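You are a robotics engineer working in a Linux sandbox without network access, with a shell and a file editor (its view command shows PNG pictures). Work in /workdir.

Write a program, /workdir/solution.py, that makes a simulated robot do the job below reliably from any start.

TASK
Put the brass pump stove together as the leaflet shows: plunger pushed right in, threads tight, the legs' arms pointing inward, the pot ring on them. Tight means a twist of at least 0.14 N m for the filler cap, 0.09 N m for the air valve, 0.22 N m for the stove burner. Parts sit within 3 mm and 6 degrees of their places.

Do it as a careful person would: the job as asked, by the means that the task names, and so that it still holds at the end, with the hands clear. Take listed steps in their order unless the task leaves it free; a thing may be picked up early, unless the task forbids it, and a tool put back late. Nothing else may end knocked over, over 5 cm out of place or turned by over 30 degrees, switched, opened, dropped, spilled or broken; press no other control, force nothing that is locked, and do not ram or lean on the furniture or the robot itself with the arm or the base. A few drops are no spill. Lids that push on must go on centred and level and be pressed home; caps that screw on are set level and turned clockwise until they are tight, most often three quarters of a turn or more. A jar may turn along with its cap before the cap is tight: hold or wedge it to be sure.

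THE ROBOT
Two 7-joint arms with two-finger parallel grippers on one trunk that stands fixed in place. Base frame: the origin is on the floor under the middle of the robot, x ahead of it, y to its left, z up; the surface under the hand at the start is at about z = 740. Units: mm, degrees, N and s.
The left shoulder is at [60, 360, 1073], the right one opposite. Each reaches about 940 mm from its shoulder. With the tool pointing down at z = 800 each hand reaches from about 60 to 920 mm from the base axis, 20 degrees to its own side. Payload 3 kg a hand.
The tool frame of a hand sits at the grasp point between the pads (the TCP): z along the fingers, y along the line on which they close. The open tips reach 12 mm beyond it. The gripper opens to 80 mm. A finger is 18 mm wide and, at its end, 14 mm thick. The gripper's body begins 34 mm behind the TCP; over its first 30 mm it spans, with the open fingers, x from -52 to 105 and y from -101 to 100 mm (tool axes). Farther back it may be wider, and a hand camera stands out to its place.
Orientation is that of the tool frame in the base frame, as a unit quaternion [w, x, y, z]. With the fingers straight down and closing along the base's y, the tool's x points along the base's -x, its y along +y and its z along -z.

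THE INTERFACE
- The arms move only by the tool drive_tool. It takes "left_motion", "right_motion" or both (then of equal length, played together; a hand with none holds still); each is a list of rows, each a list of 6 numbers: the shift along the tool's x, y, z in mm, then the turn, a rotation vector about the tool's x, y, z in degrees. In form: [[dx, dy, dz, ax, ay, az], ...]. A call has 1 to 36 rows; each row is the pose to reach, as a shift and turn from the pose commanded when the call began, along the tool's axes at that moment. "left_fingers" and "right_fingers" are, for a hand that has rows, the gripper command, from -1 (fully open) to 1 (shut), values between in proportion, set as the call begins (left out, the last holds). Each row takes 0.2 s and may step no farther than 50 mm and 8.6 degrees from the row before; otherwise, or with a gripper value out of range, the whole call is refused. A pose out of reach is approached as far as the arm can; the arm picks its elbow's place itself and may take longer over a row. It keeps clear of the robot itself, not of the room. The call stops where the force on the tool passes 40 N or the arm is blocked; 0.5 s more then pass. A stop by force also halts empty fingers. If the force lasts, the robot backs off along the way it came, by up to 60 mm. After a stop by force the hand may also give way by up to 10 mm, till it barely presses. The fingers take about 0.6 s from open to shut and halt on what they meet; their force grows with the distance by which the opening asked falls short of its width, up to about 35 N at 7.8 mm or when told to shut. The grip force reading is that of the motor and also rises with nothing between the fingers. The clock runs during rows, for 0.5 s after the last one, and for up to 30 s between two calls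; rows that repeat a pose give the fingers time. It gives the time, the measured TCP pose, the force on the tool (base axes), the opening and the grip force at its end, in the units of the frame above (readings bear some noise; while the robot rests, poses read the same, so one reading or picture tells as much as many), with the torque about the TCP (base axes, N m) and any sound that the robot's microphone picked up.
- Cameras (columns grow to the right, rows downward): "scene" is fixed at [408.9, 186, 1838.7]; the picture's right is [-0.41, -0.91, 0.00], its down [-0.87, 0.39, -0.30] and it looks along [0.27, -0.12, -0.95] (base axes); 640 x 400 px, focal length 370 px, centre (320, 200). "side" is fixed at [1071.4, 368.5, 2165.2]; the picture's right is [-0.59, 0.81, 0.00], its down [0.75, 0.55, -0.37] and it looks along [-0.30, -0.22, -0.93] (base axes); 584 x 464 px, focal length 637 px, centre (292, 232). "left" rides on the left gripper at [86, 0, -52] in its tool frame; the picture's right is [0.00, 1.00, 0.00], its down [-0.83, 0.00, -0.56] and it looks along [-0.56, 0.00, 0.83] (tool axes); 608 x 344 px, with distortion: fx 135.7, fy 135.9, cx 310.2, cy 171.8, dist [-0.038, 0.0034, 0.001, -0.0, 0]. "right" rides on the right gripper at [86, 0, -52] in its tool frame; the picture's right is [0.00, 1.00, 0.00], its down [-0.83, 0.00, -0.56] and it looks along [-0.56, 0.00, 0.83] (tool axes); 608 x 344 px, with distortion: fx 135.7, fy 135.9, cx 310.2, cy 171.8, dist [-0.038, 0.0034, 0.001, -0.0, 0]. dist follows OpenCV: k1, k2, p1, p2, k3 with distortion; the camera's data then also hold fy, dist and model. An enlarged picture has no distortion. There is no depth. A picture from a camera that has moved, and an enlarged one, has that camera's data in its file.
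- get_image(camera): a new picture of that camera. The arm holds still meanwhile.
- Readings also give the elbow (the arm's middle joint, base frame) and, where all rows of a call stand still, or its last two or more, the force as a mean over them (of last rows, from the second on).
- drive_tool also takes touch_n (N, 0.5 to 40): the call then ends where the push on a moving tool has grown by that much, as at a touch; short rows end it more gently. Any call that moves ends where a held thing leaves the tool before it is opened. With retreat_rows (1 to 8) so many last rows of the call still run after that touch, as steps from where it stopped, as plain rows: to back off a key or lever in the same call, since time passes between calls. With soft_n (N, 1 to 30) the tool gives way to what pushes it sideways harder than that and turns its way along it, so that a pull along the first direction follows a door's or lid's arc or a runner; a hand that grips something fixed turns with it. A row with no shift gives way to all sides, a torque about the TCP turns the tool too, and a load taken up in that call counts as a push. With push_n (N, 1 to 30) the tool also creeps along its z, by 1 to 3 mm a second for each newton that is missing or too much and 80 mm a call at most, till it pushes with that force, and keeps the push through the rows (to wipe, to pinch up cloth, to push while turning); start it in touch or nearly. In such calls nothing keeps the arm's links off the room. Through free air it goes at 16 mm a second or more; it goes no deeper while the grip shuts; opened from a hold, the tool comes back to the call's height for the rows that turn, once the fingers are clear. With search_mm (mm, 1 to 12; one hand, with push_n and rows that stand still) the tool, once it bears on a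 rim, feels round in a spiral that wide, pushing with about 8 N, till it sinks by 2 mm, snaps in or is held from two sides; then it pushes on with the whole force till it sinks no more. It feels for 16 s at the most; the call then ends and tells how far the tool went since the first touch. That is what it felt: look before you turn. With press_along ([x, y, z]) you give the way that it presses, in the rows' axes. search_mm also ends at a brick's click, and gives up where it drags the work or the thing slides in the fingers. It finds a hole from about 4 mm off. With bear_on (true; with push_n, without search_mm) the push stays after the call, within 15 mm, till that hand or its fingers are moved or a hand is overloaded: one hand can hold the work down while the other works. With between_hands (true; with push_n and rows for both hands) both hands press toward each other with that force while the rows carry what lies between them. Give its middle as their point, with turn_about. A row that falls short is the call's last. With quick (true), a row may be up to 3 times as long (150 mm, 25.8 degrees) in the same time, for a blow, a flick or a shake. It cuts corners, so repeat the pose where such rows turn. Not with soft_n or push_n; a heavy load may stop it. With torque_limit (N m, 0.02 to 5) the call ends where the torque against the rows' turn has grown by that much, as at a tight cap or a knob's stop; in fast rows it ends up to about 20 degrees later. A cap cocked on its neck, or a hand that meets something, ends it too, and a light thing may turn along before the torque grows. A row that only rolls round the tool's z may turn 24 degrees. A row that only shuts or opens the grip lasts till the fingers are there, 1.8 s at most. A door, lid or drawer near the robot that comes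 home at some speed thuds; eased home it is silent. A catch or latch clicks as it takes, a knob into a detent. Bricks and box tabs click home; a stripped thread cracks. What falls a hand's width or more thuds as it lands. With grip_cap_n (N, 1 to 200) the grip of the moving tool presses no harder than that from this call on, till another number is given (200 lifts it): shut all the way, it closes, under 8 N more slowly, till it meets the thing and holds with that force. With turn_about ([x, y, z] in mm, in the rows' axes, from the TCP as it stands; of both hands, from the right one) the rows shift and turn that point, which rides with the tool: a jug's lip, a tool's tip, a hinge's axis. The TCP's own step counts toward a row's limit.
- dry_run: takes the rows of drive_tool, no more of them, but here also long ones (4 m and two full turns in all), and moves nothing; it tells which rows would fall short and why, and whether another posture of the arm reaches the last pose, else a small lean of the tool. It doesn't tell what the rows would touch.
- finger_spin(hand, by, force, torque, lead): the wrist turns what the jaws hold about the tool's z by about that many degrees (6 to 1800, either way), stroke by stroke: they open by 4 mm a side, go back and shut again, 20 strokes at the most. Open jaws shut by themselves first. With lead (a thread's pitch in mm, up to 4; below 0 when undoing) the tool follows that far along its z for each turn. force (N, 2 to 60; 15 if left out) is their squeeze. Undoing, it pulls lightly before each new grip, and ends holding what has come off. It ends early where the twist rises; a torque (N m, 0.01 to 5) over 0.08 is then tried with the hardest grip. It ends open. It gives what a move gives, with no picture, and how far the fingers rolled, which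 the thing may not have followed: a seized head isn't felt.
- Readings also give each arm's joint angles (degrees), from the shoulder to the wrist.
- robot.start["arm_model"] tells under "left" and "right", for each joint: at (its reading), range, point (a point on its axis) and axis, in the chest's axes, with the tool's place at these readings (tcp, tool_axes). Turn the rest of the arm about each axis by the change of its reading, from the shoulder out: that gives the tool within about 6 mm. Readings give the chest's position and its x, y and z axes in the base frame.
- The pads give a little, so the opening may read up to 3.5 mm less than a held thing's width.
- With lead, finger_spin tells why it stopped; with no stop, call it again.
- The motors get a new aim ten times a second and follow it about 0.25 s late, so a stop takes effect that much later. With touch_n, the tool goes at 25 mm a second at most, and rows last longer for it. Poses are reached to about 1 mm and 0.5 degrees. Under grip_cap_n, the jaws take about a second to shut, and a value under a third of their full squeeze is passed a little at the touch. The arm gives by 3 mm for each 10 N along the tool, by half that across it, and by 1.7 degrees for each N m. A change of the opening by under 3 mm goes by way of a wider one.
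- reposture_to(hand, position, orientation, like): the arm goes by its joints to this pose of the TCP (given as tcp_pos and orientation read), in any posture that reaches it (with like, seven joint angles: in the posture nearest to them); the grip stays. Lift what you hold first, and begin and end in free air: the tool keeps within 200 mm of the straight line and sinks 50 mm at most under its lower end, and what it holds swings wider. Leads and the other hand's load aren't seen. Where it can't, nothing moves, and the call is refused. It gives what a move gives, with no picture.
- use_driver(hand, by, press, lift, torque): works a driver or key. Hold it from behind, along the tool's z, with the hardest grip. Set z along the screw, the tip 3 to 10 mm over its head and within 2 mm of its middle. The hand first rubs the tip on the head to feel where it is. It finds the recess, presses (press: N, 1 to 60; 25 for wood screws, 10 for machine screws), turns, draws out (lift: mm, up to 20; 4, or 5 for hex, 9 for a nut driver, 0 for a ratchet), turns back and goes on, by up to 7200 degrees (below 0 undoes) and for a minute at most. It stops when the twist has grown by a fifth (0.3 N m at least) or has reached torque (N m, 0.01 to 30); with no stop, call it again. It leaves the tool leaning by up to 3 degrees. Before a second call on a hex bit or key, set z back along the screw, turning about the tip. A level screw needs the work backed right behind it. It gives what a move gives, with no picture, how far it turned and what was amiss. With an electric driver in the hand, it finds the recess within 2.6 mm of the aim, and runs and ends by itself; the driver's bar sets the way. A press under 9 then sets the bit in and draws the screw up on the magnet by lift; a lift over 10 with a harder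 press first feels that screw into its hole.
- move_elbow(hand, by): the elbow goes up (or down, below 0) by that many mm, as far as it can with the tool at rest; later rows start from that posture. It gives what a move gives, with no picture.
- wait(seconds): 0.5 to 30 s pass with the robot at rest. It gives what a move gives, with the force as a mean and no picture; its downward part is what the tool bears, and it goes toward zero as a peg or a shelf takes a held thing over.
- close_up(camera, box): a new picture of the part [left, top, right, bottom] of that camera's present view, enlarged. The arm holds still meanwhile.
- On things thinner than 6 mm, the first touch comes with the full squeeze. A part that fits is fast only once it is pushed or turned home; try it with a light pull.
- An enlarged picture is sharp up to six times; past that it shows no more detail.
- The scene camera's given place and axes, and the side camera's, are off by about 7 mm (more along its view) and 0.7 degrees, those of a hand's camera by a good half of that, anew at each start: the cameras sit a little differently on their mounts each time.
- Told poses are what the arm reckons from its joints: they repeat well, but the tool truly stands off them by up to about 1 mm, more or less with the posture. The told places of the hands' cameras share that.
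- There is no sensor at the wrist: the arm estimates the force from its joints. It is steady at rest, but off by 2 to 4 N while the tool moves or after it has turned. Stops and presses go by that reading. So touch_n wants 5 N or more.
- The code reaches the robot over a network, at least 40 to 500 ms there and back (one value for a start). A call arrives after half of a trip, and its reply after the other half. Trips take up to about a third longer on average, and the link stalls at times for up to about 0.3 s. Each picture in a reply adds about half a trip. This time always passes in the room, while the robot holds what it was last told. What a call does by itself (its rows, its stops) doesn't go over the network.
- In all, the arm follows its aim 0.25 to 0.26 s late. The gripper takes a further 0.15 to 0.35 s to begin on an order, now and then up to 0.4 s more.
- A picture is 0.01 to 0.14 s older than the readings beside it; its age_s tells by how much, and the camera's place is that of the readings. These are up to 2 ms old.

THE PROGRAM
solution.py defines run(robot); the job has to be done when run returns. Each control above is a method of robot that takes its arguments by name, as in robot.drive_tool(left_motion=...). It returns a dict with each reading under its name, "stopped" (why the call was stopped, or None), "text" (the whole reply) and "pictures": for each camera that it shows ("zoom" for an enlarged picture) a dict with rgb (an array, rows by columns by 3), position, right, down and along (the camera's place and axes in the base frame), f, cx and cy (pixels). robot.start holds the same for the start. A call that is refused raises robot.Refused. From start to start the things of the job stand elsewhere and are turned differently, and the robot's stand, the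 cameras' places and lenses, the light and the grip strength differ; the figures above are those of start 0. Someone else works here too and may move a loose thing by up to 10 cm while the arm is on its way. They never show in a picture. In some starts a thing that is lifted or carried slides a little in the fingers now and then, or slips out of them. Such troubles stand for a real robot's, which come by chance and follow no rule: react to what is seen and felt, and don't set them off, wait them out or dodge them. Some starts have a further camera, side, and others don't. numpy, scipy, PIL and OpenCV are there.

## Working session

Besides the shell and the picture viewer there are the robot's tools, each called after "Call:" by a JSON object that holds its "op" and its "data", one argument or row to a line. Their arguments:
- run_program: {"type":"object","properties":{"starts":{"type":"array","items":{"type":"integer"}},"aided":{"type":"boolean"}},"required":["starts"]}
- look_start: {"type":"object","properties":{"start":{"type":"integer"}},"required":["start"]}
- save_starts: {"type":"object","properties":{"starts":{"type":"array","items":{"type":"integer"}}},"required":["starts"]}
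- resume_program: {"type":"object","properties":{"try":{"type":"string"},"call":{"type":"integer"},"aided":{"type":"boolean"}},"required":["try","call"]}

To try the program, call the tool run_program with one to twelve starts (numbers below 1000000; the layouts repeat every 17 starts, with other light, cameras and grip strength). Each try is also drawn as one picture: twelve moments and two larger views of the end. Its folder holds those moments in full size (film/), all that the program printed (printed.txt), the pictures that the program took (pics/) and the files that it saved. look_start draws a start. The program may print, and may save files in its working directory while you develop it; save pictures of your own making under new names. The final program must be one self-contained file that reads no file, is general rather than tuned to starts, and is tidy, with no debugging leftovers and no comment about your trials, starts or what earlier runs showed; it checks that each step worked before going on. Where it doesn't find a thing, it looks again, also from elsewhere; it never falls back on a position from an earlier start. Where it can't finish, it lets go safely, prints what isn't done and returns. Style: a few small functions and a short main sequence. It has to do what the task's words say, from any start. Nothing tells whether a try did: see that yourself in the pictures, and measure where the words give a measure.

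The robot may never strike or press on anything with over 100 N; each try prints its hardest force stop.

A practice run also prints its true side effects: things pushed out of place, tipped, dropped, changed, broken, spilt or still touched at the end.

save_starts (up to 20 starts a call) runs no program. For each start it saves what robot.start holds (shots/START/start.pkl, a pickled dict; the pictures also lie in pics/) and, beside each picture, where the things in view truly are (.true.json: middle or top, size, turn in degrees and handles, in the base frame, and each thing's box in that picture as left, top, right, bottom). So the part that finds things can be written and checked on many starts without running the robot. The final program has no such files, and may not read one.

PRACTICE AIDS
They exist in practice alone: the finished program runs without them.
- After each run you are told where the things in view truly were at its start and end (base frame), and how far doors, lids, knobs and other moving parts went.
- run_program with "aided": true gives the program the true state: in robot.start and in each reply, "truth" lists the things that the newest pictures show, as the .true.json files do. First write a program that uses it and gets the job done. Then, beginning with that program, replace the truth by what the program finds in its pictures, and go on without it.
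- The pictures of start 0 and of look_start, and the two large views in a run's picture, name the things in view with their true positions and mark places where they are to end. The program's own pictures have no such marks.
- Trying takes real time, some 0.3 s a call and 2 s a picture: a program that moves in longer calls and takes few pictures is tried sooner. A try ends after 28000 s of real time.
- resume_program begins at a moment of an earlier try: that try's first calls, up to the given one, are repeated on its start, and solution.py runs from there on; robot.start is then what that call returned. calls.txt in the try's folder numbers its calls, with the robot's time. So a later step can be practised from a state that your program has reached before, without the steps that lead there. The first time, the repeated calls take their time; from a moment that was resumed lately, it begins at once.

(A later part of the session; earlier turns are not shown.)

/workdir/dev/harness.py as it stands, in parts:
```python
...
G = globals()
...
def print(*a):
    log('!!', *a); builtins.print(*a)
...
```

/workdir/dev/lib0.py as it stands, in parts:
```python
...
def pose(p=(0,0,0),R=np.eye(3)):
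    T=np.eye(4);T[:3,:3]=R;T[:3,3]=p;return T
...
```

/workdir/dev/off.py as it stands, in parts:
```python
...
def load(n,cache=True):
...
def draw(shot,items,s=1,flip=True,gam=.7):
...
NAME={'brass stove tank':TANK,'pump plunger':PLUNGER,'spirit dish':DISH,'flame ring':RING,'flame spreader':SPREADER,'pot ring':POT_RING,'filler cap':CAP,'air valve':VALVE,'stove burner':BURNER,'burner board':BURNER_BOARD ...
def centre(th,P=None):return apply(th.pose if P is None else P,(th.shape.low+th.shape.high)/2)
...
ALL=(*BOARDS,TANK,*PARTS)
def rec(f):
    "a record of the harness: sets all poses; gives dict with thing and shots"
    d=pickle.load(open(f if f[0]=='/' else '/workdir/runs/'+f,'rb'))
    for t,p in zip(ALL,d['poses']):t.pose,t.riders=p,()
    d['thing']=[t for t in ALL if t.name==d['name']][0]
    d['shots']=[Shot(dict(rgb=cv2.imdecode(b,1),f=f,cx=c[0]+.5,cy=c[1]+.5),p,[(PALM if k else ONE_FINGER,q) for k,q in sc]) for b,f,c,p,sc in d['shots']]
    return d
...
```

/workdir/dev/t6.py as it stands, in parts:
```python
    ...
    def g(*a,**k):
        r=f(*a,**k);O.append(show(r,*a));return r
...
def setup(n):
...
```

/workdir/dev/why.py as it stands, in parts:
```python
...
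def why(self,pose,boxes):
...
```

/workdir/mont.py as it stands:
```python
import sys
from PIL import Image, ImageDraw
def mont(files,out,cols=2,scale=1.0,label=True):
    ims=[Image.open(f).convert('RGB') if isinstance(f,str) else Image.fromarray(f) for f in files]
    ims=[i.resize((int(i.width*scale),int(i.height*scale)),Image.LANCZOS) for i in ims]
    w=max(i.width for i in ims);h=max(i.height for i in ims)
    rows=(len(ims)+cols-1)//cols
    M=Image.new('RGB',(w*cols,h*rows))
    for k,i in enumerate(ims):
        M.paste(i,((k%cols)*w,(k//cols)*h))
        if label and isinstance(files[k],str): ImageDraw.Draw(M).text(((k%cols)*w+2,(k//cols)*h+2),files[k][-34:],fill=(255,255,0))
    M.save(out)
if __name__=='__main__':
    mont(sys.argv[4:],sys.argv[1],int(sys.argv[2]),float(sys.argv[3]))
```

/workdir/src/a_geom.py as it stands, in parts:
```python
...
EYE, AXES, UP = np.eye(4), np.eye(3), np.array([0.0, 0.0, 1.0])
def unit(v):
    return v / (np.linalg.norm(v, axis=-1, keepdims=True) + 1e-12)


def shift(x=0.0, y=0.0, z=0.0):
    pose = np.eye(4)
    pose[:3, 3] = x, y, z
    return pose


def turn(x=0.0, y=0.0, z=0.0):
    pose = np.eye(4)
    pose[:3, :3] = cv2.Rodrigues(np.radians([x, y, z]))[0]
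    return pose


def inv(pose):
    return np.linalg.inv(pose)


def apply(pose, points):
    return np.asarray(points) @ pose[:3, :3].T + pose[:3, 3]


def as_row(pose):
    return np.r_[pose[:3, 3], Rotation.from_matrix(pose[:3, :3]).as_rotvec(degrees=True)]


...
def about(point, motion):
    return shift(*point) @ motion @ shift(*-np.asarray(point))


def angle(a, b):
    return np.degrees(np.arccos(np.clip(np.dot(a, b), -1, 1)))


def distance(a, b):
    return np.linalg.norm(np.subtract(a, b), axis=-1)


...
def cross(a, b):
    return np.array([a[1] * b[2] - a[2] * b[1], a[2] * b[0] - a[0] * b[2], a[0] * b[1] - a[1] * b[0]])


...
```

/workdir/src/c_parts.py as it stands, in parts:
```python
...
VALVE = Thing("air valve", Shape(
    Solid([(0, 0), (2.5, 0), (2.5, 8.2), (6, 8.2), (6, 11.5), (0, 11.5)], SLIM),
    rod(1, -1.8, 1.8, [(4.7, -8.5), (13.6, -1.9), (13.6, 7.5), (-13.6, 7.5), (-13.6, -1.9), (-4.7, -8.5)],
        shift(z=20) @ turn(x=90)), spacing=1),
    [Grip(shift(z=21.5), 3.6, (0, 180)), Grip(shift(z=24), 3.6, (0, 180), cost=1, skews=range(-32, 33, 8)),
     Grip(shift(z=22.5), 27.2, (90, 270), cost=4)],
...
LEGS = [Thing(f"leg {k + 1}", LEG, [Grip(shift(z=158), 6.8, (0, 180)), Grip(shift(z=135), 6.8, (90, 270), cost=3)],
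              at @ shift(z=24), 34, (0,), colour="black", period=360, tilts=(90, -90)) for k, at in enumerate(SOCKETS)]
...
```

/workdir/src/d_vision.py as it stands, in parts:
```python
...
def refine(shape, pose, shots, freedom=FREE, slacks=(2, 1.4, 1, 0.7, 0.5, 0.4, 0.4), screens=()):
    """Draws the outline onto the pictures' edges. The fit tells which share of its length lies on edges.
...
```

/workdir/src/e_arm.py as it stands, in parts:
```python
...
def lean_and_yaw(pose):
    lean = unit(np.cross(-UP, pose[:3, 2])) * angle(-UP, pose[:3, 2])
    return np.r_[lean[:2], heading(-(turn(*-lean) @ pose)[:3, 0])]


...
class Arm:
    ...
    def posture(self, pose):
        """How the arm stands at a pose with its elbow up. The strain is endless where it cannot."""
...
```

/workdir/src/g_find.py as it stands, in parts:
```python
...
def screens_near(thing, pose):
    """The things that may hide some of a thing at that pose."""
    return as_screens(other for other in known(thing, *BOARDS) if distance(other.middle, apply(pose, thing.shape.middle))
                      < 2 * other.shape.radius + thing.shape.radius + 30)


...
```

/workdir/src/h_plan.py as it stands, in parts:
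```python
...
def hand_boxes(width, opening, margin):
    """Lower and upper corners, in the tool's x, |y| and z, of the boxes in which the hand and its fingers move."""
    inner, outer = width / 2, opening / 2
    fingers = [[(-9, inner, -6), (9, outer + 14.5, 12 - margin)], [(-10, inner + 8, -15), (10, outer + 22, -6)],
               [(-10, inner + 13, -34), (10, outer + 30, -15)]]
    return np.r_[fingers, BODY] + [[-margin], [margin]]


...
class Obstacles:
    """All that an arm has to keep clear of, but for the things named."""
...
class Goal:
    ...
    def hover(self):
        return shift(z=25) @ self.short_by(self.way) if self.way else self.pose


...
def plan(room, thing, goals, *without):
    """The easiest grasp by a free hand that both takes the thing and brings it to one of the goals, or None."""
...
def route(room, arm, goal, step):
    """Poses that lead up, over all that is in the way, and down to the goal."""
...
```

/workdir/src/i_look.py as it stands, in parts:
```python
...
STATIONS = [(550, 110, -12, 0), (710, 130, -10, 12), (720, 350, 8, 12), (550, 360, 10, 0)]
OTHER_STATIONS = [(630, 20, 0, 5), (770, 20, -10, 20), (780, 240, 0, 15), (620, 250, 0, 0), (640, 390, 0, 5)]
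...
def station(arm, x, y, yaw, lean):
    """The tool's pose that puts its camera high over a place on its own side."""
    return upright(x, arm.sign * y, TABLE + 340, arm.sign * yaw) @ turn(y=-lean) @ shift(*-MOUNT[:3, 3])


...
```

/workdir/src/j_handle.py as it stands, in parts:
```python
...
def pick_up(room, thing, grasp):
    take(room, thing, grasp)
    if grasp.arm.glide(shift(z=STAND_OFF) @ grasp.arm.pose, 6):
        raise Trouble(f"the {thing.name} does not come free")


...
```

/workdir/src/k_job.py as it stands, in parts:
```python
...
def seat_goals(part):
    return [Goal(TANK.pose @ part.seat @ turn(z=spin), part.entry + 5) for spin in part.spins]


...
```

```bash
cd /workdir; python dev/lg.py '028_start7' | cut -c1-600 | grep -v "sight tank" | head -40; python dev/lg.py '028_start12' | cut -c1-500| head -40
```

```text
== 028_start7
#89 167s PLACE_TANK TANK; take burner R^0; low0.3; take spreader L^0; low-0.1; take tank L^24; low1.2
#141 324s CAP; take cap L^23; low4.5; seat[4. 0.2 0.7]; 0.00@45; 0.22@40; 0.08@38; 0.01@33; 0.00@33; -0.01@33; 0.11@33; -0.06@33; 0.18@32; 0.08@32; -0.15@32; 0.04@32; 0.13@32; -0.02@32; 0.27@32; -0.05@32; 0.01@32; 0.07@32; -0.11@32; 0.00@32; -0.03@32; 0.15@32; 0.17@32; -0.02@32; 0.08@32; 0.06@32; -0.03@32; 0.06@32; 0.07@32; 0.05@32
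  #559 !! Trouble: the cap does not get tight.; 0.11@32; 0.04@32; 0.05@32; -0.02@32; 0.12@32; 0.02@32; 0.06@32; 0.09@32; 0.03@32; 0.02@32; 0.14@32; -0.02@32; 0.06@32; -0.04@32; 0.11@32; 0.13@32; 0.00@32; 0.13@33; 0.12@33; 0.04@33; 0.13@33; 0.03@33; 0.02@33; 0.15@33; 0.07@33; 0.01@33; 0.11@33; 0.05@33; 0.18@33; 0.04@33; 0.01@33; 0.10@33; 0.15@33; 0.04@33; 0.16@33; 0.04@33
  #1012 !! Trouble: the cap does not get tight.; -0.07@33; 0.05@33; 0.12@33; 0.07@33; 0.21@33; -0.07@33; 0.12@33; 0.08@33; -0.20@33; 0.01@33; 0.09@33; 0.01@33; 0.29@33; 0.11@33; 0.09@33; 0.09@33; 0.03@33; 0.00@33; 0.06@32; 0.06@32; 0.03@32; -0.09@32; 0.21@32; -0.01@32; -0.03@32; 0.13@32; 0.01@32; 0.11@32; 0.15@32; -0.14@32; 0.09@32; 0.09@32; 0.01@32; -0.04@32; -0.02@32; -0.03@32
  #1466 !! Trouble: the cap does not get tight.; 0.00@32; 0.00@32; 0.13@32; 0.02@32; 0.23@32; 0.09@32; 0.05@32; 0.12@32; 0.03@32; 0.11@32; -0.01@32; 0.12@32; 0.08@32; 0.04@32; 0.24@32; 0.07@32; 0.05@32; 0.16@32; 0.04@32; 0.08@32; 0.08@32; -0.00@32; 0.14@33; 0.00@33; 0.13@33; 0.03@33; 0.09@32; 0.06@32; 0.01@32; 0.16@32; 0.11@32; 0.02@32; 0.03@33; 0.02@33; 0.11@33; 0.11@33
  #1917 !! Trouble: the cap does not get tight.; 0.02@33; 0.14@33; 0.11@32; 0.19@32; 0.21@32; 0.03@32; 0.14@32; seat[-0.4 0.1 0.5]
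#2023 2993s VALVE; take valve L^0; low3.5; seat[3.2 0.1 0.3]; 0.00@152; 0.43@152
  #2100 check_seat valve sh 0.22/0.72 d [-0.1 -0.1 0.1] [-0.1 -0.2 17.9] ERR[0.6 0 0.1] tilt 0/0 yaw0.1; seat[0.1 0.1 0.3]
#2100 3126s PLUNGER; take plunger R^0; low66.2
  #2114 stop stopped in row 3 (right hand): it sank and bears again, or is held from two
  #2114 search ['the right tool went since the first touch: [-2.6, 66.5, 0.6]']; seat[-0.2 1. 0.7]
#2119 3174s DISH; take dish R^18; low0.1; seat[0.1 0.4 0.2]
#2135 3220s BURNER; take burner R^0; low5.1; seat[5.7 0.4 0.2]; 0.00@-150; 0.15@-167; 0.07@-169; 0.12@-170; 0.10@-170; 0.22@-171; 0.01@-171; 0.14@-171; 0.13@-172; 0.24@-172; -0.01@-173; 0.13@-173; 0.16@-173; 0.25@-173; 0.29@-174; -0.06@-174; 0.15@-175; 0.23@-175; seat[0.5 0.3 0.1]
#2403 3652s RING; take ring R^0; low-0.1; seat[0.4 0.5 0.1]
#2420 3692s SPREADER; take spreader L^0; low-0.4; seat[-0.6 0.3 0.3]
#2437 3730s LEG 1; take leg 1 R^8; low-0.1
  #2454 check_seat leg 1 sh 0.68/0.69 d [0 0 -0.7] [-0.4 -0.6 0.1] ERR[1.8 -0.9 -0.5] tilt 1/1 yaw0.6; seat[-0.8 0.9 0.6]
#2454 3770s LEG 2; take leg 2 R^2
  #2462 sight_load leg 2 sh 0.52/0.40 d [2.7 0.1 0] [-0.5 -1.6 -1.2] ERR[1. 56.9 -51.4] tilt 2/56 yaw-0.8
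  #2465 stop stopped in row 25 (right hand): the held thing left the tool; the commanded
  #2465 !! Trouble: the leg 2 has slipped out of the fingers.
  #2477 inspect leg 2 False sh 0.08/0.07/0.07 [653.8 50.4 855.5] tilt1 yaw92 d0 ERR[-59.6 101.1 5.2] tilt 1/1 yaw120.6
  #2540 !! Trouble: there is no free way for the left arm.
  #2552 inspect leg 2 False sh 0.09/0.08/0.06 [653.8 50.4 855.5] tilt1 yaw92 d0 ERR[-59.6 101.1 5.2] tilt 1/1 yaw120.6
  #2615 !! Trouble: there is no free way for the left arm.
  #2627 inspect leg 2 False sh 0.09/0.08/0.08 [653.8 50.4 855.5] tilt1 yaw92 d0 ERR[-59.6 101.1 5.2] tilt 1/1 yaw120.6
  #2690 !! Trouble: there is no free way for the left arm.
  #2702 inspect leg 2 False sh 0.11/0.10/0.10 [653.8 50.4 855.5] tilt1 yaw92 d0 ERR[-59.6 101.1 5.2] tilt 1/1 yaw120.6
  #2765 !! Trouble: there is no free way for the left arm.
  #2769 inspect leg 2 False sh 0.09/0.08/0.08 [653.8 50.4 855.5] tilt1 yaw92 d0 ERR[-59.6 101.1 5.2] tilt 1/1 yaw120.6
  #2832 !! Trouble: there is no free way for the left arm.
  #2848 inspect leg 2 False sh 0.11/0.08/0.07 [653.8 50.4 855.5] tilt1 yaw92 d0 ERR[-59.6 101.1 5.2] tilt 1/1 yaw120.6
  #2911 !! Trouble: there is no free way for the left arm.
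  #2927 inspect leg 2 False sh 0.11/0.11/0.08 [653.8 50.4 855.5] tilt1 yaw92 d0 ERR[-59.6 101.1 5.2] tilt 1/1 yaw120.6
  #2990 !! Trouble: there is no free way for the left arm.
  #3006 inspect leg 2 False sh 0.08/0.07/0.07 [653.8 50.4 855.5] tilt1 yaw92 d0 ERR[-59.6 101.1 5.2] tilt 1/1 yaw120.6
  #3069 !! Trouble: there is no free way for the left arm.
  #3085 inspect leg 2 False sh 0.09/0.08/0.08 [653.8 50.4 855.5] tilt1 yaw92 d0 ERR[-59.6 101.1 5.2] tilt 1/1 yaw120.6
  #3148 !! Trouble: there is no free way for the left arm.
== 028_start12
#88 175s PLACE_TANK TANK; take burner L^0
  #92 sight burner sh 0.02/0.04 d [0 0 0] [0 0 0] ERR[37.3 43.2 -0.1] tilt 180/180
  #92 !! Trouble: the burner is not where it was thought to be.
  #103 inspect burner False sh 0.15/0.14/0.14 [635.3 -88.8 773.9] tilt180 yaw1 d0 ERR[37.3 43.2 -0.1] tilt 180/180; take dish R^0
  #132 stop stopped in row 8 (right hand): the held thing left the tool; the commanded
  #132 !! Trouble: the dish has slipped out of the fingers.; take dish L^0; low0.6; take tank R^0; low0.3
#178 447s CAP; take cap L^0; low6.4
  #194 check_seat cap sh 0.58/0.58 d [-0.2 -0.2 -2.2] [0 0.1 0] ERR[0.6 -0.3 -0.3] tilt 0/0; seat[4.2 0.2 0.4]; 0.00@-162; 0.27@-164; 0.16@-164; 0.21@-163; seat[-0.6 0.3 0.3]
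#294 638s VALVE; take valve L^0; low3.3; seat[3.4 0.3 0.5]; 0.00@-28; 0.62@-28
  #369 check_seat valve sh 0.30/0.78 d [0.1 0.1 0] [-0.3 -0.1 18.] ERR[0.2 -0.4 0] tilt 0/0 yaw-0.1; seat[0 0.1 0.3]
#369 774s PLUNGER; take plunger R^0
  #377 !! Trouble: the plunger has slipped out of the fingers.; take plunger R^1; low-0.9; seat[0.5 0.5 0.9]
#409 876s DISH; take dish L^0; low0.6; seat[0.4 0.7 0.6]
#427 920s BURNER; take burner R^6; take burner L^90; low5.3; seat[5.1 0.2 0.2]; 0.00@51; 0.01@36; 0.30@26; 0.27@24; 0.30@22; seat[0 0.1 0.1]
#548 1178s RING; take ring R^0; low-0.2; seat[-0.1 0.5 0.5]
#565 1217s SPREADER; take spreader R^0; low-0.5; seat[-0.2 0.5 0.1]
#581 1254s LEG 1; take leg 1 R^8; low-0.6
  #597 check_seat leg 1 sh 0.48/0.48 d [0 -0.5 -0.1] [-0.5 -0.3 0.3] ERR[3.1 -1.6 -0.4] tilt 1/2 yaw-0.0; seat[-0.7 1.6 0.7]
#597 1290s LEG 2; take leg 2 R^2
  #605 sight_load leg 2 sh 0.30/0.29 d [1.1 0.6 0] [0.4 -1.2 0.8] ERR[-25.5 47.8 -51.2] tilt 1/57 yaw1.2; low38.8
  #609 stop stopped in row 3 (right hand): it sank and bears again, or is held from two
  #609 search ['the right tool went since the first touch: [1.3, -1.7, -16.7]']
  #612 sight_load leg 2 sh 0.36/0.58 d [-6.1 12. -7.3] [10.1 4.9 -1.3] ERR[-34.8 64.6 -77.5] tilt 11/68 yaw-2.9; low8.4
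  #616 stop stopped in row 3 (right hand): it sank and bears again, or is held from two
  #616 search ['the right tool went since the first touch: [0.8, -1.2, -15.9]']; SOUND heard: thud, thud, thud, thud
  #621 check_seat leg 2 sh 0.04/0.08 d [0 0 0] [0 0 0] ERR[-92.1 43.5 -1.6] tilt 10/2 yaw119.5
  #621 !! Trouble: the leg 2 is not where it was thought to be.
  #625 stop stopped in row 16 (right hand): the arm was blocked; the commanded pose is
  #625 !! Trouble: the right arm was stopped on its way.
  #637 inspect leg 2 False sh 0.24/0.20/0.15 [618.3 83.3 844.6] tilt10 yaw121 d0 ERR[-92.1 43.5 -1.6] tilt 10/2 yaw119.5
  #708 !! Trouble: there is no free way for the left arm.
  #718 inspect leg 2 False sh 0.22/0.15/0.08 [618.3 83.3 844.6] tilt10 yaw121 d0 ERR[-92.1 43.5 -1.6] tilt 10/2 yaw119.5
  #789 !! Trouble: there is no free way for the left arm.
  #799 inspect leg 2 False sh 0.17/0.15/0.08 [618.3 83.3 844.6] tilt10 yaw121 d0 ERR[-92.1 43.5 -1.6] tilt 10/2 yaw119.5
  #870 !! Trouble: there is no free way for the left arm.
  #874 inspect leg 2 False sh 0.16/0.15/0.08 [618.3 83.3 844.6] tilt10 yaw121 d0 ERR[-92.1 43.5 -1.6] tilt 10/2 yaw119.5
  #945 !! Trouble: there is no free way for the left arm.
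  #964 inspect leg 2 False sh 0.20/0.17/0.08 [618.3 83.3 844.6] tilt10 yaw121 d0 ERR[-92.1 43.5 -1.6] tilt 10/2 yaw119.5
  #1035 !! Trouble: there is no free way for the left arm.
```

```bash
cd /workdir; cat > dev/turns.py <<'EOF'
# how far past the whole turns each threaded part went (truth yaw, relative to the tank)
import pickle,glob,sys
for run in sorted(sum((glob.glob('/workdir/runs/'+p) for p in sys.argv[1:]),[])):
    Y={};tank=None
    for f in sorted(glob.glob(run+'/s[0-9]*.pkl')):
        d=pickle.load(open(f,'rb'));T={t['name']:t for t in d['truth']}
        tank=T.get('brass stove tank',{}).get('yaw',tank)
        n={'burner':'stove burner'}.get(d['name'],d['name'])
        if d['tag']=='check_seat' and n in('filler cap','air valve','stove burner') and n in T:Y.setdefault(n,[]).append(T[n]['yaw']-tank)
    print(run[14:],{k.split()[1]:int((v[0]-v[-1]+180)%360-180) for k,v in Y.items() if len(v)>1})
EOF
python dev/turns.py '02[178]*'; python - <<'EOF'
import pickle
d=pickle.load(open('/workdir/runs/028_start7/s2100.pkl','rb'))
print([t for t in d['truth'] if t['name'] in('filler cap','air valve')])
EOF
```

```text
021_start1 {'cap': 0, 'valve': 179}
021_start6 {}
027_start0 {'cap': 1, 'valve': 0, 'burner': 31}
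027_start10 {'cap': 0, 'valve': -1, 'burner': 33}
027_start16 {'cap': -1, 'valve': -1, 'burner': 32}
027_start5 {'cap': 0, 'valve': 0, 'burner': 23}
028_start12 {'cap': -1, 'valve': 0, 'burner': 27}
028_start2 {'cap': 0}
028_start3 {'cap': -1, 'valve': 0, 'burner': 29}
028_start4 {'cap': 0}
028_start7 {'cap': 0, 'valve': -1, 'burner': 25}
[{'name': 'filler cap', 'centre': [608.0, -14.0, 830.0], 'size': [30.0, 30.0, 22.0], 'yaw': 32.0, 'tilt': 0, 'foot_top_z': [819.0, 841.0]}, {'name': 'air valve', 'centre': [608.0, -14.0, 847.0], 'size': [28.0, 12.0, 28.0], 'yaw': 152.0, 'tilt': 0, 'foot_top_z': [833.0, 861.0]}]
```

```bash
cd /workdir
ls runs/028_start{3,7,12}/ck*; cat > dev/q.py <<'EOF'
from why import *
r,room=setup(sys.argv[1]);th=LEGS[1];G=seat_goals(th);g=plan(room,th,G);print(g.arm.side,g.cost,lean_and_yaw(th.pose@g.at),lean_and_yaw(G[0].pose@g.at),(G[0].hover()@g.at)[:3,3])
def used(self,pose):
    z, forward = pose[:3, 2], pose[:3, 3] - 207 * pose[:3, 2] - self.shoulder
    hub = forward
    for _ in range(4):
        hinge = unit(cross(forward, z));wrist = hub - 88 * cross(z, hinge)
        span, level = np.linalg.norm(wrist), unit(cross(UP, wrist))
        droop = 12.1 + np.degrees(np.arccos(min((span ** 2 + 392.8 ** 2 - 326.6 ** 2) / (785.6 * span), 1)))
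        forward = apply(turn(*droop * level), wrist / span)
    return np.round([span,self.posture(pose).roll+45*self.sign,angle(forward,z),angle(hinge,level)])
for z in(-64,0,50,100,150):print(z,used(g.arm,shift(z=z)@G[0].hover()@g.at))
EOF
cd dev; python q.py 028_start7:2454;python q.py 028_start12:597; python ../dev/lg.py 028_start3 560 | cut -c1-300; cd ../runs; python ../mont.py ../v/a.png 2 1 028_start4/v0204.jpg 028_start7/v2462.jpg 028_start12/v0605.jpg 028_start2/v0241.jpg
```

```text
runs/028_start12/ck178.pkl
runs/028_start12/ck294.pkl
runs/028_start12/ck369.pkl
runs/028_start12/ck409.pkl
runs/028_start12/ck427.pkl
runs/028_start12/ck548.pkl
runs/028_start12/ck565.pkl
runs/028_start12/ck581.pkl
runs/028_start12/ck597.pkl
runs/028_start12/ck88.pkl
runs/028_start3/ck123.pkl
runs/028_start3/ck296.pkl
runs/028_start3/ck372.pkl
runs/028_start3/ck391.pkl
runs/028_start3/ck408.pkl
runs/028_start3/ck507.pkl
runs/028_start3/ck523.pkl
runs/028_start3/ck539.pkl
runs/028_start3/ck566.pkl
runs/028_start3/ck89.pkl
runs/028_start7/ck141.pkl
runs/028_start7/ck2023.pkl
runs/028_start7/ck2100.pkl
runs/028_start7/ck2119.pkl
runs/028_start7/ck2135.pkl
runs/028_start7/ck2403.pkl
runs/028_start7/ck2420.pkl
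runs/028_start7/ck2437.pkl
runs/028_start7/ck2454.pkl
runs/028_start7/ck89.pkl
right 0.7926185342530225 [ 0.11 -2.12  2.18] [ 0.   -0.   91.41] [655.   48.9 989.6]
-64 [637.  12.  58.   0.]
0 [646.  12.  65.   0.]
50 [657.  12.  71.   0.]
100 [672.  12.  78.   0.]
150 [690.  12.  86.   0.]
right 0.7711531122171331 [-0.03 -2.23 -0.23] [ -0.     0.   120.97] [611.59  95.76 989.6 ]
-64 [630.  36.  57.   0.]
0 [640.  36.  64.   0.]
50 [651.  36.  71.   0.]
100 [666.  36.  77.   0.]
150 [685.  36.  85.   0.]
== 028_start3
#566 1075s LEG 2; take leg 2 R^8
  #575 sight_load leg 2 sh 0.31/0.34 d [0.3 -13.5 3.2] [-10.6 0.6 0] ERR[-0.2 17.7 -5.5] tilt 11/23 yaw0.4; low47.6
  #579 search ['the right tool went since the first touch: [1.6, 4.0, -1.5]']
  #582 sight_load leg 2 sh 0.33/0.66 d [0 -13.1 2.6] [-11.1 -0.1 -0.3] ERR[-0.2 9.1 2.] tilt 11/16 yaw0.4; low37.1
  #586 search ['the right tool went since the first touch: [-0.5, -0.1, -0.8]']
  #587 !! Trouble: the leg 2 cannot be brought anywhere as it is held.
  #592 !! Trouble: the leg 2 cannot be brought anywhere as it is held.
  #599 !! Trouble: the leg 2 cannot be brought anywhere as it is held.
  #606 !! Trouble: the leg 2 cannot be brought anywhere as it is held.
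  #613 !! Trouble: the leg 2 cannot be brought anywhere as it is held.
#615 1212s END CPU130 REAL1281
```

View /workdir/v/a.png

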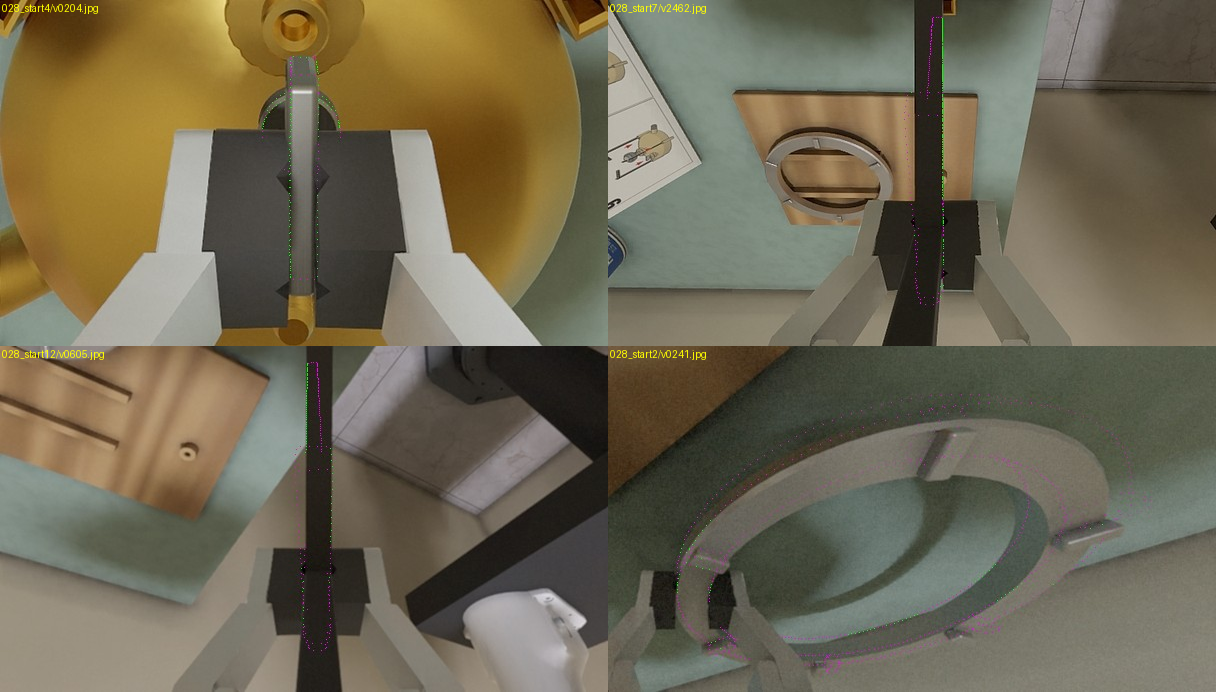

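```bash
cd /workdir; cat > dev/q.py <<'EOF'
from why import *
r,room=setup(sys.argv[1]);th=LEGS[1];G=seat_goals(th);g=plan(room,th,G);pick_up(room,th,g);a=g.arm
ob=Obstacles(room,a,th)
print([(*(p@a.hold)[:3,3].round().astype(int).tolist(),int(ob.tree.query(apply(p@a.hold,th.shape.skin))[0].min())) for p in route(room,a,G[0].hover()@inv(a.hold),28)])
EOF
cd dev; python q.py 028_start7:2454; grep -E "^(245[6-9]|246[0-5]) " ../runs/028_start7/trace.txt | cut -c1-5,65-170;  sed -n 2457,2464p ../runs/028_start7/calls.txt
```

```text
[(851, -335, 812, 30), (851, -335, 827, 45), (851, -335, 827, 45), (839, -311, 827, 47), (826, -287, 827, 47), (814, -263, 827, 51), (802, -239, 827, 64), (790, -215, 827, 76), (777, -191, 827, 76), (765, -167, 827, 75), (753, -143, 827, 51), (741, -119, 828, 25), (728, -95, 828, 6), (716, -71, 828, 0), (704, -47, 828, 9), (692, -23, 828, 6), (679, 1, 828, 13), (667, 25, 828, 18), (655, 49, 828, 30), (655, 49, 828, 30), (655, 49, 828, 30), (655, 49, 828, 30)]
2456   97  361 1397] [ 843 -335  959] [ 4 51 -5 58  4 69 -2] [ 357 -343 1209]
2458   97  361 1397] [ 844 -336  914] [ 4 54 -4 59  4 65 -2] [ 364 -344 1192]
2459   97  361 1397] [ 844 -336  913] [ 4 54 -4 59  4 65 -2] [ 364 -344 1192]
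2460   97  361 1397] [ 844 -336  959] [ 4 52 -4 56  4 70 -1] [ 359 -345 1204]
2461   97  361 1397] [654  48 990] [ 22  36  16  80 -11  66 -51] [ 283 -243 1282]
2464   97  361 1397] [655  47 966] [ 22  39  16  79 -11  66 -53] [ 291 -240 1270]
2465   97  361 1397] [654  48 930] [ 22  41  17  81 -10  61 -53] [ 298 -241 1262]
2457 3778.3 s close_up
2458 3781.8 s drive_tool
2459 3783.4 s drive_tool
2460 3785.9 s drive_tool
2461 3791.7 s drive_tool
2462 3792.3 s close_up
2463 3793.0 s close_up
2464 3795.6 s drive_tool
```

```bash
cd /workdir; cat > dev/slides.py <<'EOF'
from off import *
TN={v:k for k,v in NAME.items()}
for run in sorted(sum((glob.glob('/workdir/runs/'+p) for p in sys.argv[1:]),[])):
  for f in sorted(glob.glob(run+'/s[0-9]*.pkl')):
    d=pickle.load(open(f,'rb'))
    if d['tag']!='sight_load':continue
    th=[t for t in ALL if t.name==d['name']][0];ts=[t for t in d['truth'] if t['name']==TN.get(th,'stove leg')]
    if not ts:continue
    t=min(ts,key=lambda t:distance(t['centre'],centre(th,d['before'])));e=t['centre']-centre(th,d['before']);a=angle(d['before'][:3,2],UP)
    if abs(e[2])>1.4 or np.abs(e).max()>2.6 or abs(a-t['tilt'])>2.5 or th is VALVE:print(f[14:],th.name,e.round(1),'tilt %.0f->%d'%(a,t['tilt']),'left',(t['centre']-centre(th,d['after'])).round(1))
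EOF
cd dev; python slides.py '02[1-8]*' | sed 's/_start/:/;s/.pkl//'
```

```text
021:1/s0197 air valve [0.3 0.6 0.7] tilt 0->0 left [0.3 0.6 0.1]
023:1/s0197 air valve [0.3 0.3 0.6] tilt 0->0 left [0.1 0.2 0.4]
027:0/s0281 air valve [ 1.3 -0.6 -0.1] tilt 0->0 left [ 1.1 -0.2 -0.3]
027:10/s0114 filler cap [-0.3 -0.1 -3.1] tilt 1->0 left [-0.   0.4 -0.6]
027:10/s0205 air valve [-1.   0.3  0.1] tilt 0->0 left [-1.1  0.1  0.4]
027:16/s0242 air valve [-1.8 -1.2  0.3] tilt 0->0 left [-2.1 -0.8  0.7]
027:16/s0518 flame ring [-2.7  0.2 -0.2] tilt 0->0 left [-2.1 -0.   0.2]
027:16/s0594 leg 2 [-0.9  6.2  3.8] tilt 0->4 left [-0.6  0.6  0.1]
027:5/s0284 air valve [-0.7 -0.1  0.5] tilt 0->0 left [-0.5  0.2 -0.3]
028:12/s0302 air valve [-0.2  0.6  0.8] tilt 0->0 left [-0.5  0.2  0.5]
028:12/s0605 leg 2 [ 26.8 -47.1  51.3] tilt 0->57 left [ 25.5 -47.8  51.2]
028:12/s0612 leg 2 [ 28.1 -52.5  65.6] tilt 0->68 left [ 34.8 -64.6  77.5]
028:2/s0241 pot ring [3.5 3.6 0. ] tilt 0->0 left [3.5 3.6 0. ]
028:2/s0243 pot ring [ 3.8  2.8 -0.2] tilt 0->0 left [ 3.8  2.8 -0.2]
028:2/s0245 pot ring [3.5 3.4 0.1] tilt 0->0 left [3.5 3.4 0.1]
028:2/s0247 pot ring [ 3.7  3.3 -0.1] tilt 0->0 left [ 3.7  3.3 -0.1]
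028:2/s0249 pot ring [ 3.2  2.9 -0. ] tilt 0->0 left [ 3.2  2.9 -0. ]
028:3/s0304 air valve [-0.9 -0.5  0.4] tilt 1->1 left [-0.6 -0.  -0.5]
028:3/s0575 leg 2 [  0.5 -30.9  13. ] tilt 0->23 left [  0.2 -17.7   5.5]
028:3/s0582 leg 2 [  0.2 -21.8   5.1] tilt 0->16 left [ 0.2 -9.1 -2. ]
028:4/s0204 air valve [-0.9 -0.4 -0.8] tilt 0->4 left [-2.9  0.8  5.7]
028:7/s2033 air valve [-0.6 -0.1  0.6] tilt 0->0 left [-0.5 -0.   0.2]
028:7/s2462 leg 2 [  1.2 -56.8  51.7] tilt 0->56 left [ -1.  -56.9  51.4]
```

```bash
cd /workdir; python dev/lg.py 028_start4 194 212 -a | cut -c1-150; cat > dev/q.py <<'EOF'
from off import *
d=rec('028_start4/s0204.pkl');th=VALVE;s=d['shots'][0];piv,ax,sl,fr=d['args'];P=d['before'];sc=screens_near(th,P)
for z in(2,0,-2,-4,-6):
    print(z,[round(refine(th.shape,shift(z=z)@about(piv,turn(*a*ax))@P,[s],np.array([[*ax,0,0,0]]),(1,.4,.4),sc).share*100) for a in range(-16,17,2)])
f=refine(th.shape,P,[s],fr,screens=sc);print(as_row(f.pose@inv(P))[3:]@ax,centre(th,f.pose)-centre(th,P))
mont([draw(s,[(th.shape,p)],3,False)[100:700,700:1100] for p in(P,f.pose,d['after'])],'/workdir/v/a.png',3)
EOF
cd dev; python q.py
```

```text
== 028_start4
  #194 check_seat cap sh 0.57/0.57 d [0.1 0 -0.4] [0 0.4 -0.2] ERR[-0.3 0 0.1] tilt 0/0
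  #194 seat [-0.4 0 0.4]
#194 313s VALVE
  #194 take valve left [-2.1 -23.9 174.9] at [2.5 1.1 30] open20 cost21.0
  #198 sight valve sh 0.71/0.71 d [-0.4 -0.5 0] [0 0 0.3] ERR[-0.3 -0.5 -0.2] tilt 0/0 yaw0.2
  #200 width 3.3
  #204 sight_load valve sh 0.58/0.61 d [2. -1.1 -6.5] [-4.6 -9.5 0] ERR[2.9 -0.8 -5.7] tilt 11/4 yaw0.2
  #205 sight tank sh 0.64/0.64 d [0.2 -0.2 0] [0 0 -0.1] ERR[0.2 0 0] tilt 0/0 yaw0.1
  #207 lower short 2.0 [15.1 31.1 -27.] F [1.5, 2.5, 5.9]
  #211 sight tank sh 0.66/0.66 d [0 -0.1 0] [0 0 0] ERR[0.2 -0.1 0] tilt 0/0 yaw0.1
  #212 check_seat valve sh 0.20/0.10 d [0 0 0] [0 0 0] ERR[-40.1 -31.8 32.] tilt 0/89 yaw-32.8
  #212 !! Trouble: the valve is not where it was thought to be.
2 [53, 51, 50, 48, 48, 47, 48, 51, 52, 52, 51, 51, 50, 49, 47, 46, 48]
0 [52, 51, 51, 50, 50, 52, 53, 55, 56, 55, 54, 53, 50, 49, 46, 46, 46]
-2 [51, 52, 52, 55, 56, 57, 59, 59, 58, 56, 52, 47, 45, 46, 45, 43, 38]
-4 [52, 55, 57, 59, 61, 59, 60, 59, 53, 49, 49, 45, 45, 44, 41, 38, 39]
-6 [55, 59, 60, 61, 61, 60, 58, 53, 49, 47, 46, 46, 43, 41, 40, 41, 37]
-0.0005379331944330651 [-0.12 -0.23 -0.25]
```

View /workdir/v/a.png

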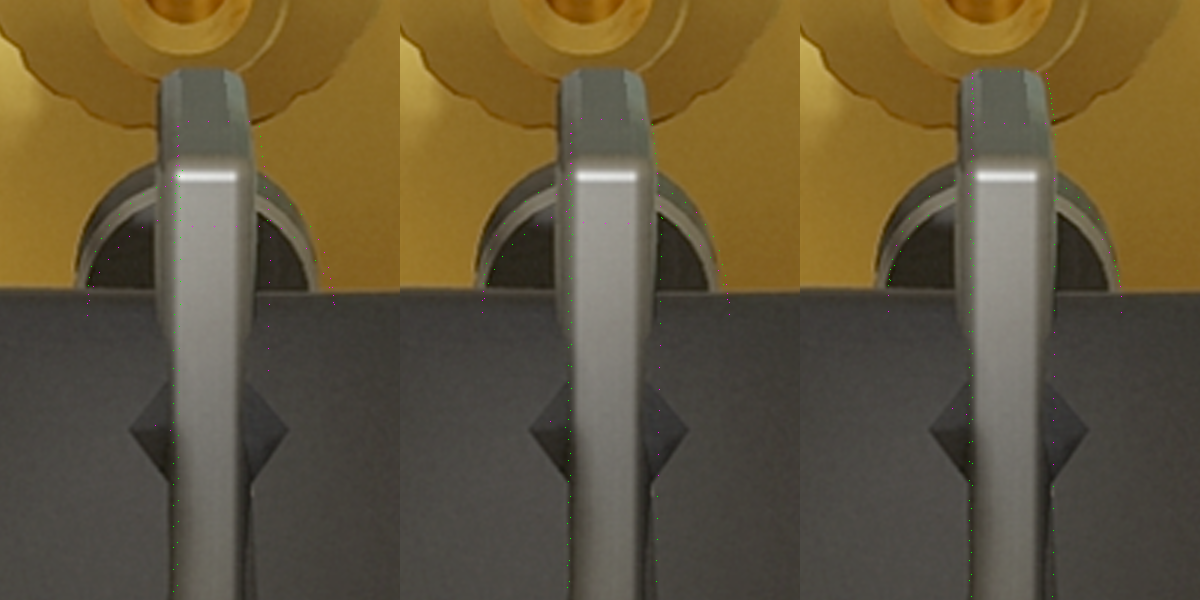

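```bash
cd /workdir; cat runs/02[1-8]*/log.txt | grep "inspect.*True" | sed -E 's/.*inspect (.*) True sh ([0-9.]+).*/\1 \2/' | awk '{v=$NF;$NF="";a[$0]=a[$0]" "v}END{for(k in a){n=split(a[k],x," ");cmd="echo "a[k]" | tr \" \" \"\\n\" | sort | head -4 | xargs";cmd|getline r;print k,n,r}}'; cat > dev/q.py <<'EOF'
from why import *
r,room=setup('028_start7:2454')
for a in room.arms:print([(round(float(a.posture(station(a,*p)).strain),2),why(Obstacles(room,a),station(a,*p),hand_boxes(80,80,6))) for p in STATIONS+OTHER_STATIONS])
EOF
cd dev; python q.py
```

```text
leg 1  3 0.58 0.63 0.66
leg 2  1 0.55
leg 3  1 0.63
spirit dish  14 0.60 0.66 0.68 0.68
filler cap  15 0.50 0.51 0.52 0.60
burner  20 0.49 0.51 0.56 0.58
tank  74 0.53 0.53 0.53 0.54
pump plunger  2 0.59 0.69
flame ring  11 0.67 0.68 0.69 0.70
pot ring  13 0.60 0.60 0.60 0.61
flame spreader  14 0.66 0.66 0.67 0.74
burner board  8 0.58 0.58 0.58 0.59
air valve  14 0.38 0.50 0.61 0.65
[(0.0, ''), (0.01, ''), (0.0, ''), (0.0, ''), (0.0, ''), (inf, 'reach'), (0.54, ''), (0.0, ''), (0.0, '')]
[(0.0, ''), (0.01, ''), (0.0, ''), (0.0, ''), (0.0, ''), (inf, 'reach'), (0.54, ''), (0.0, ''), (0.0, '')]
```

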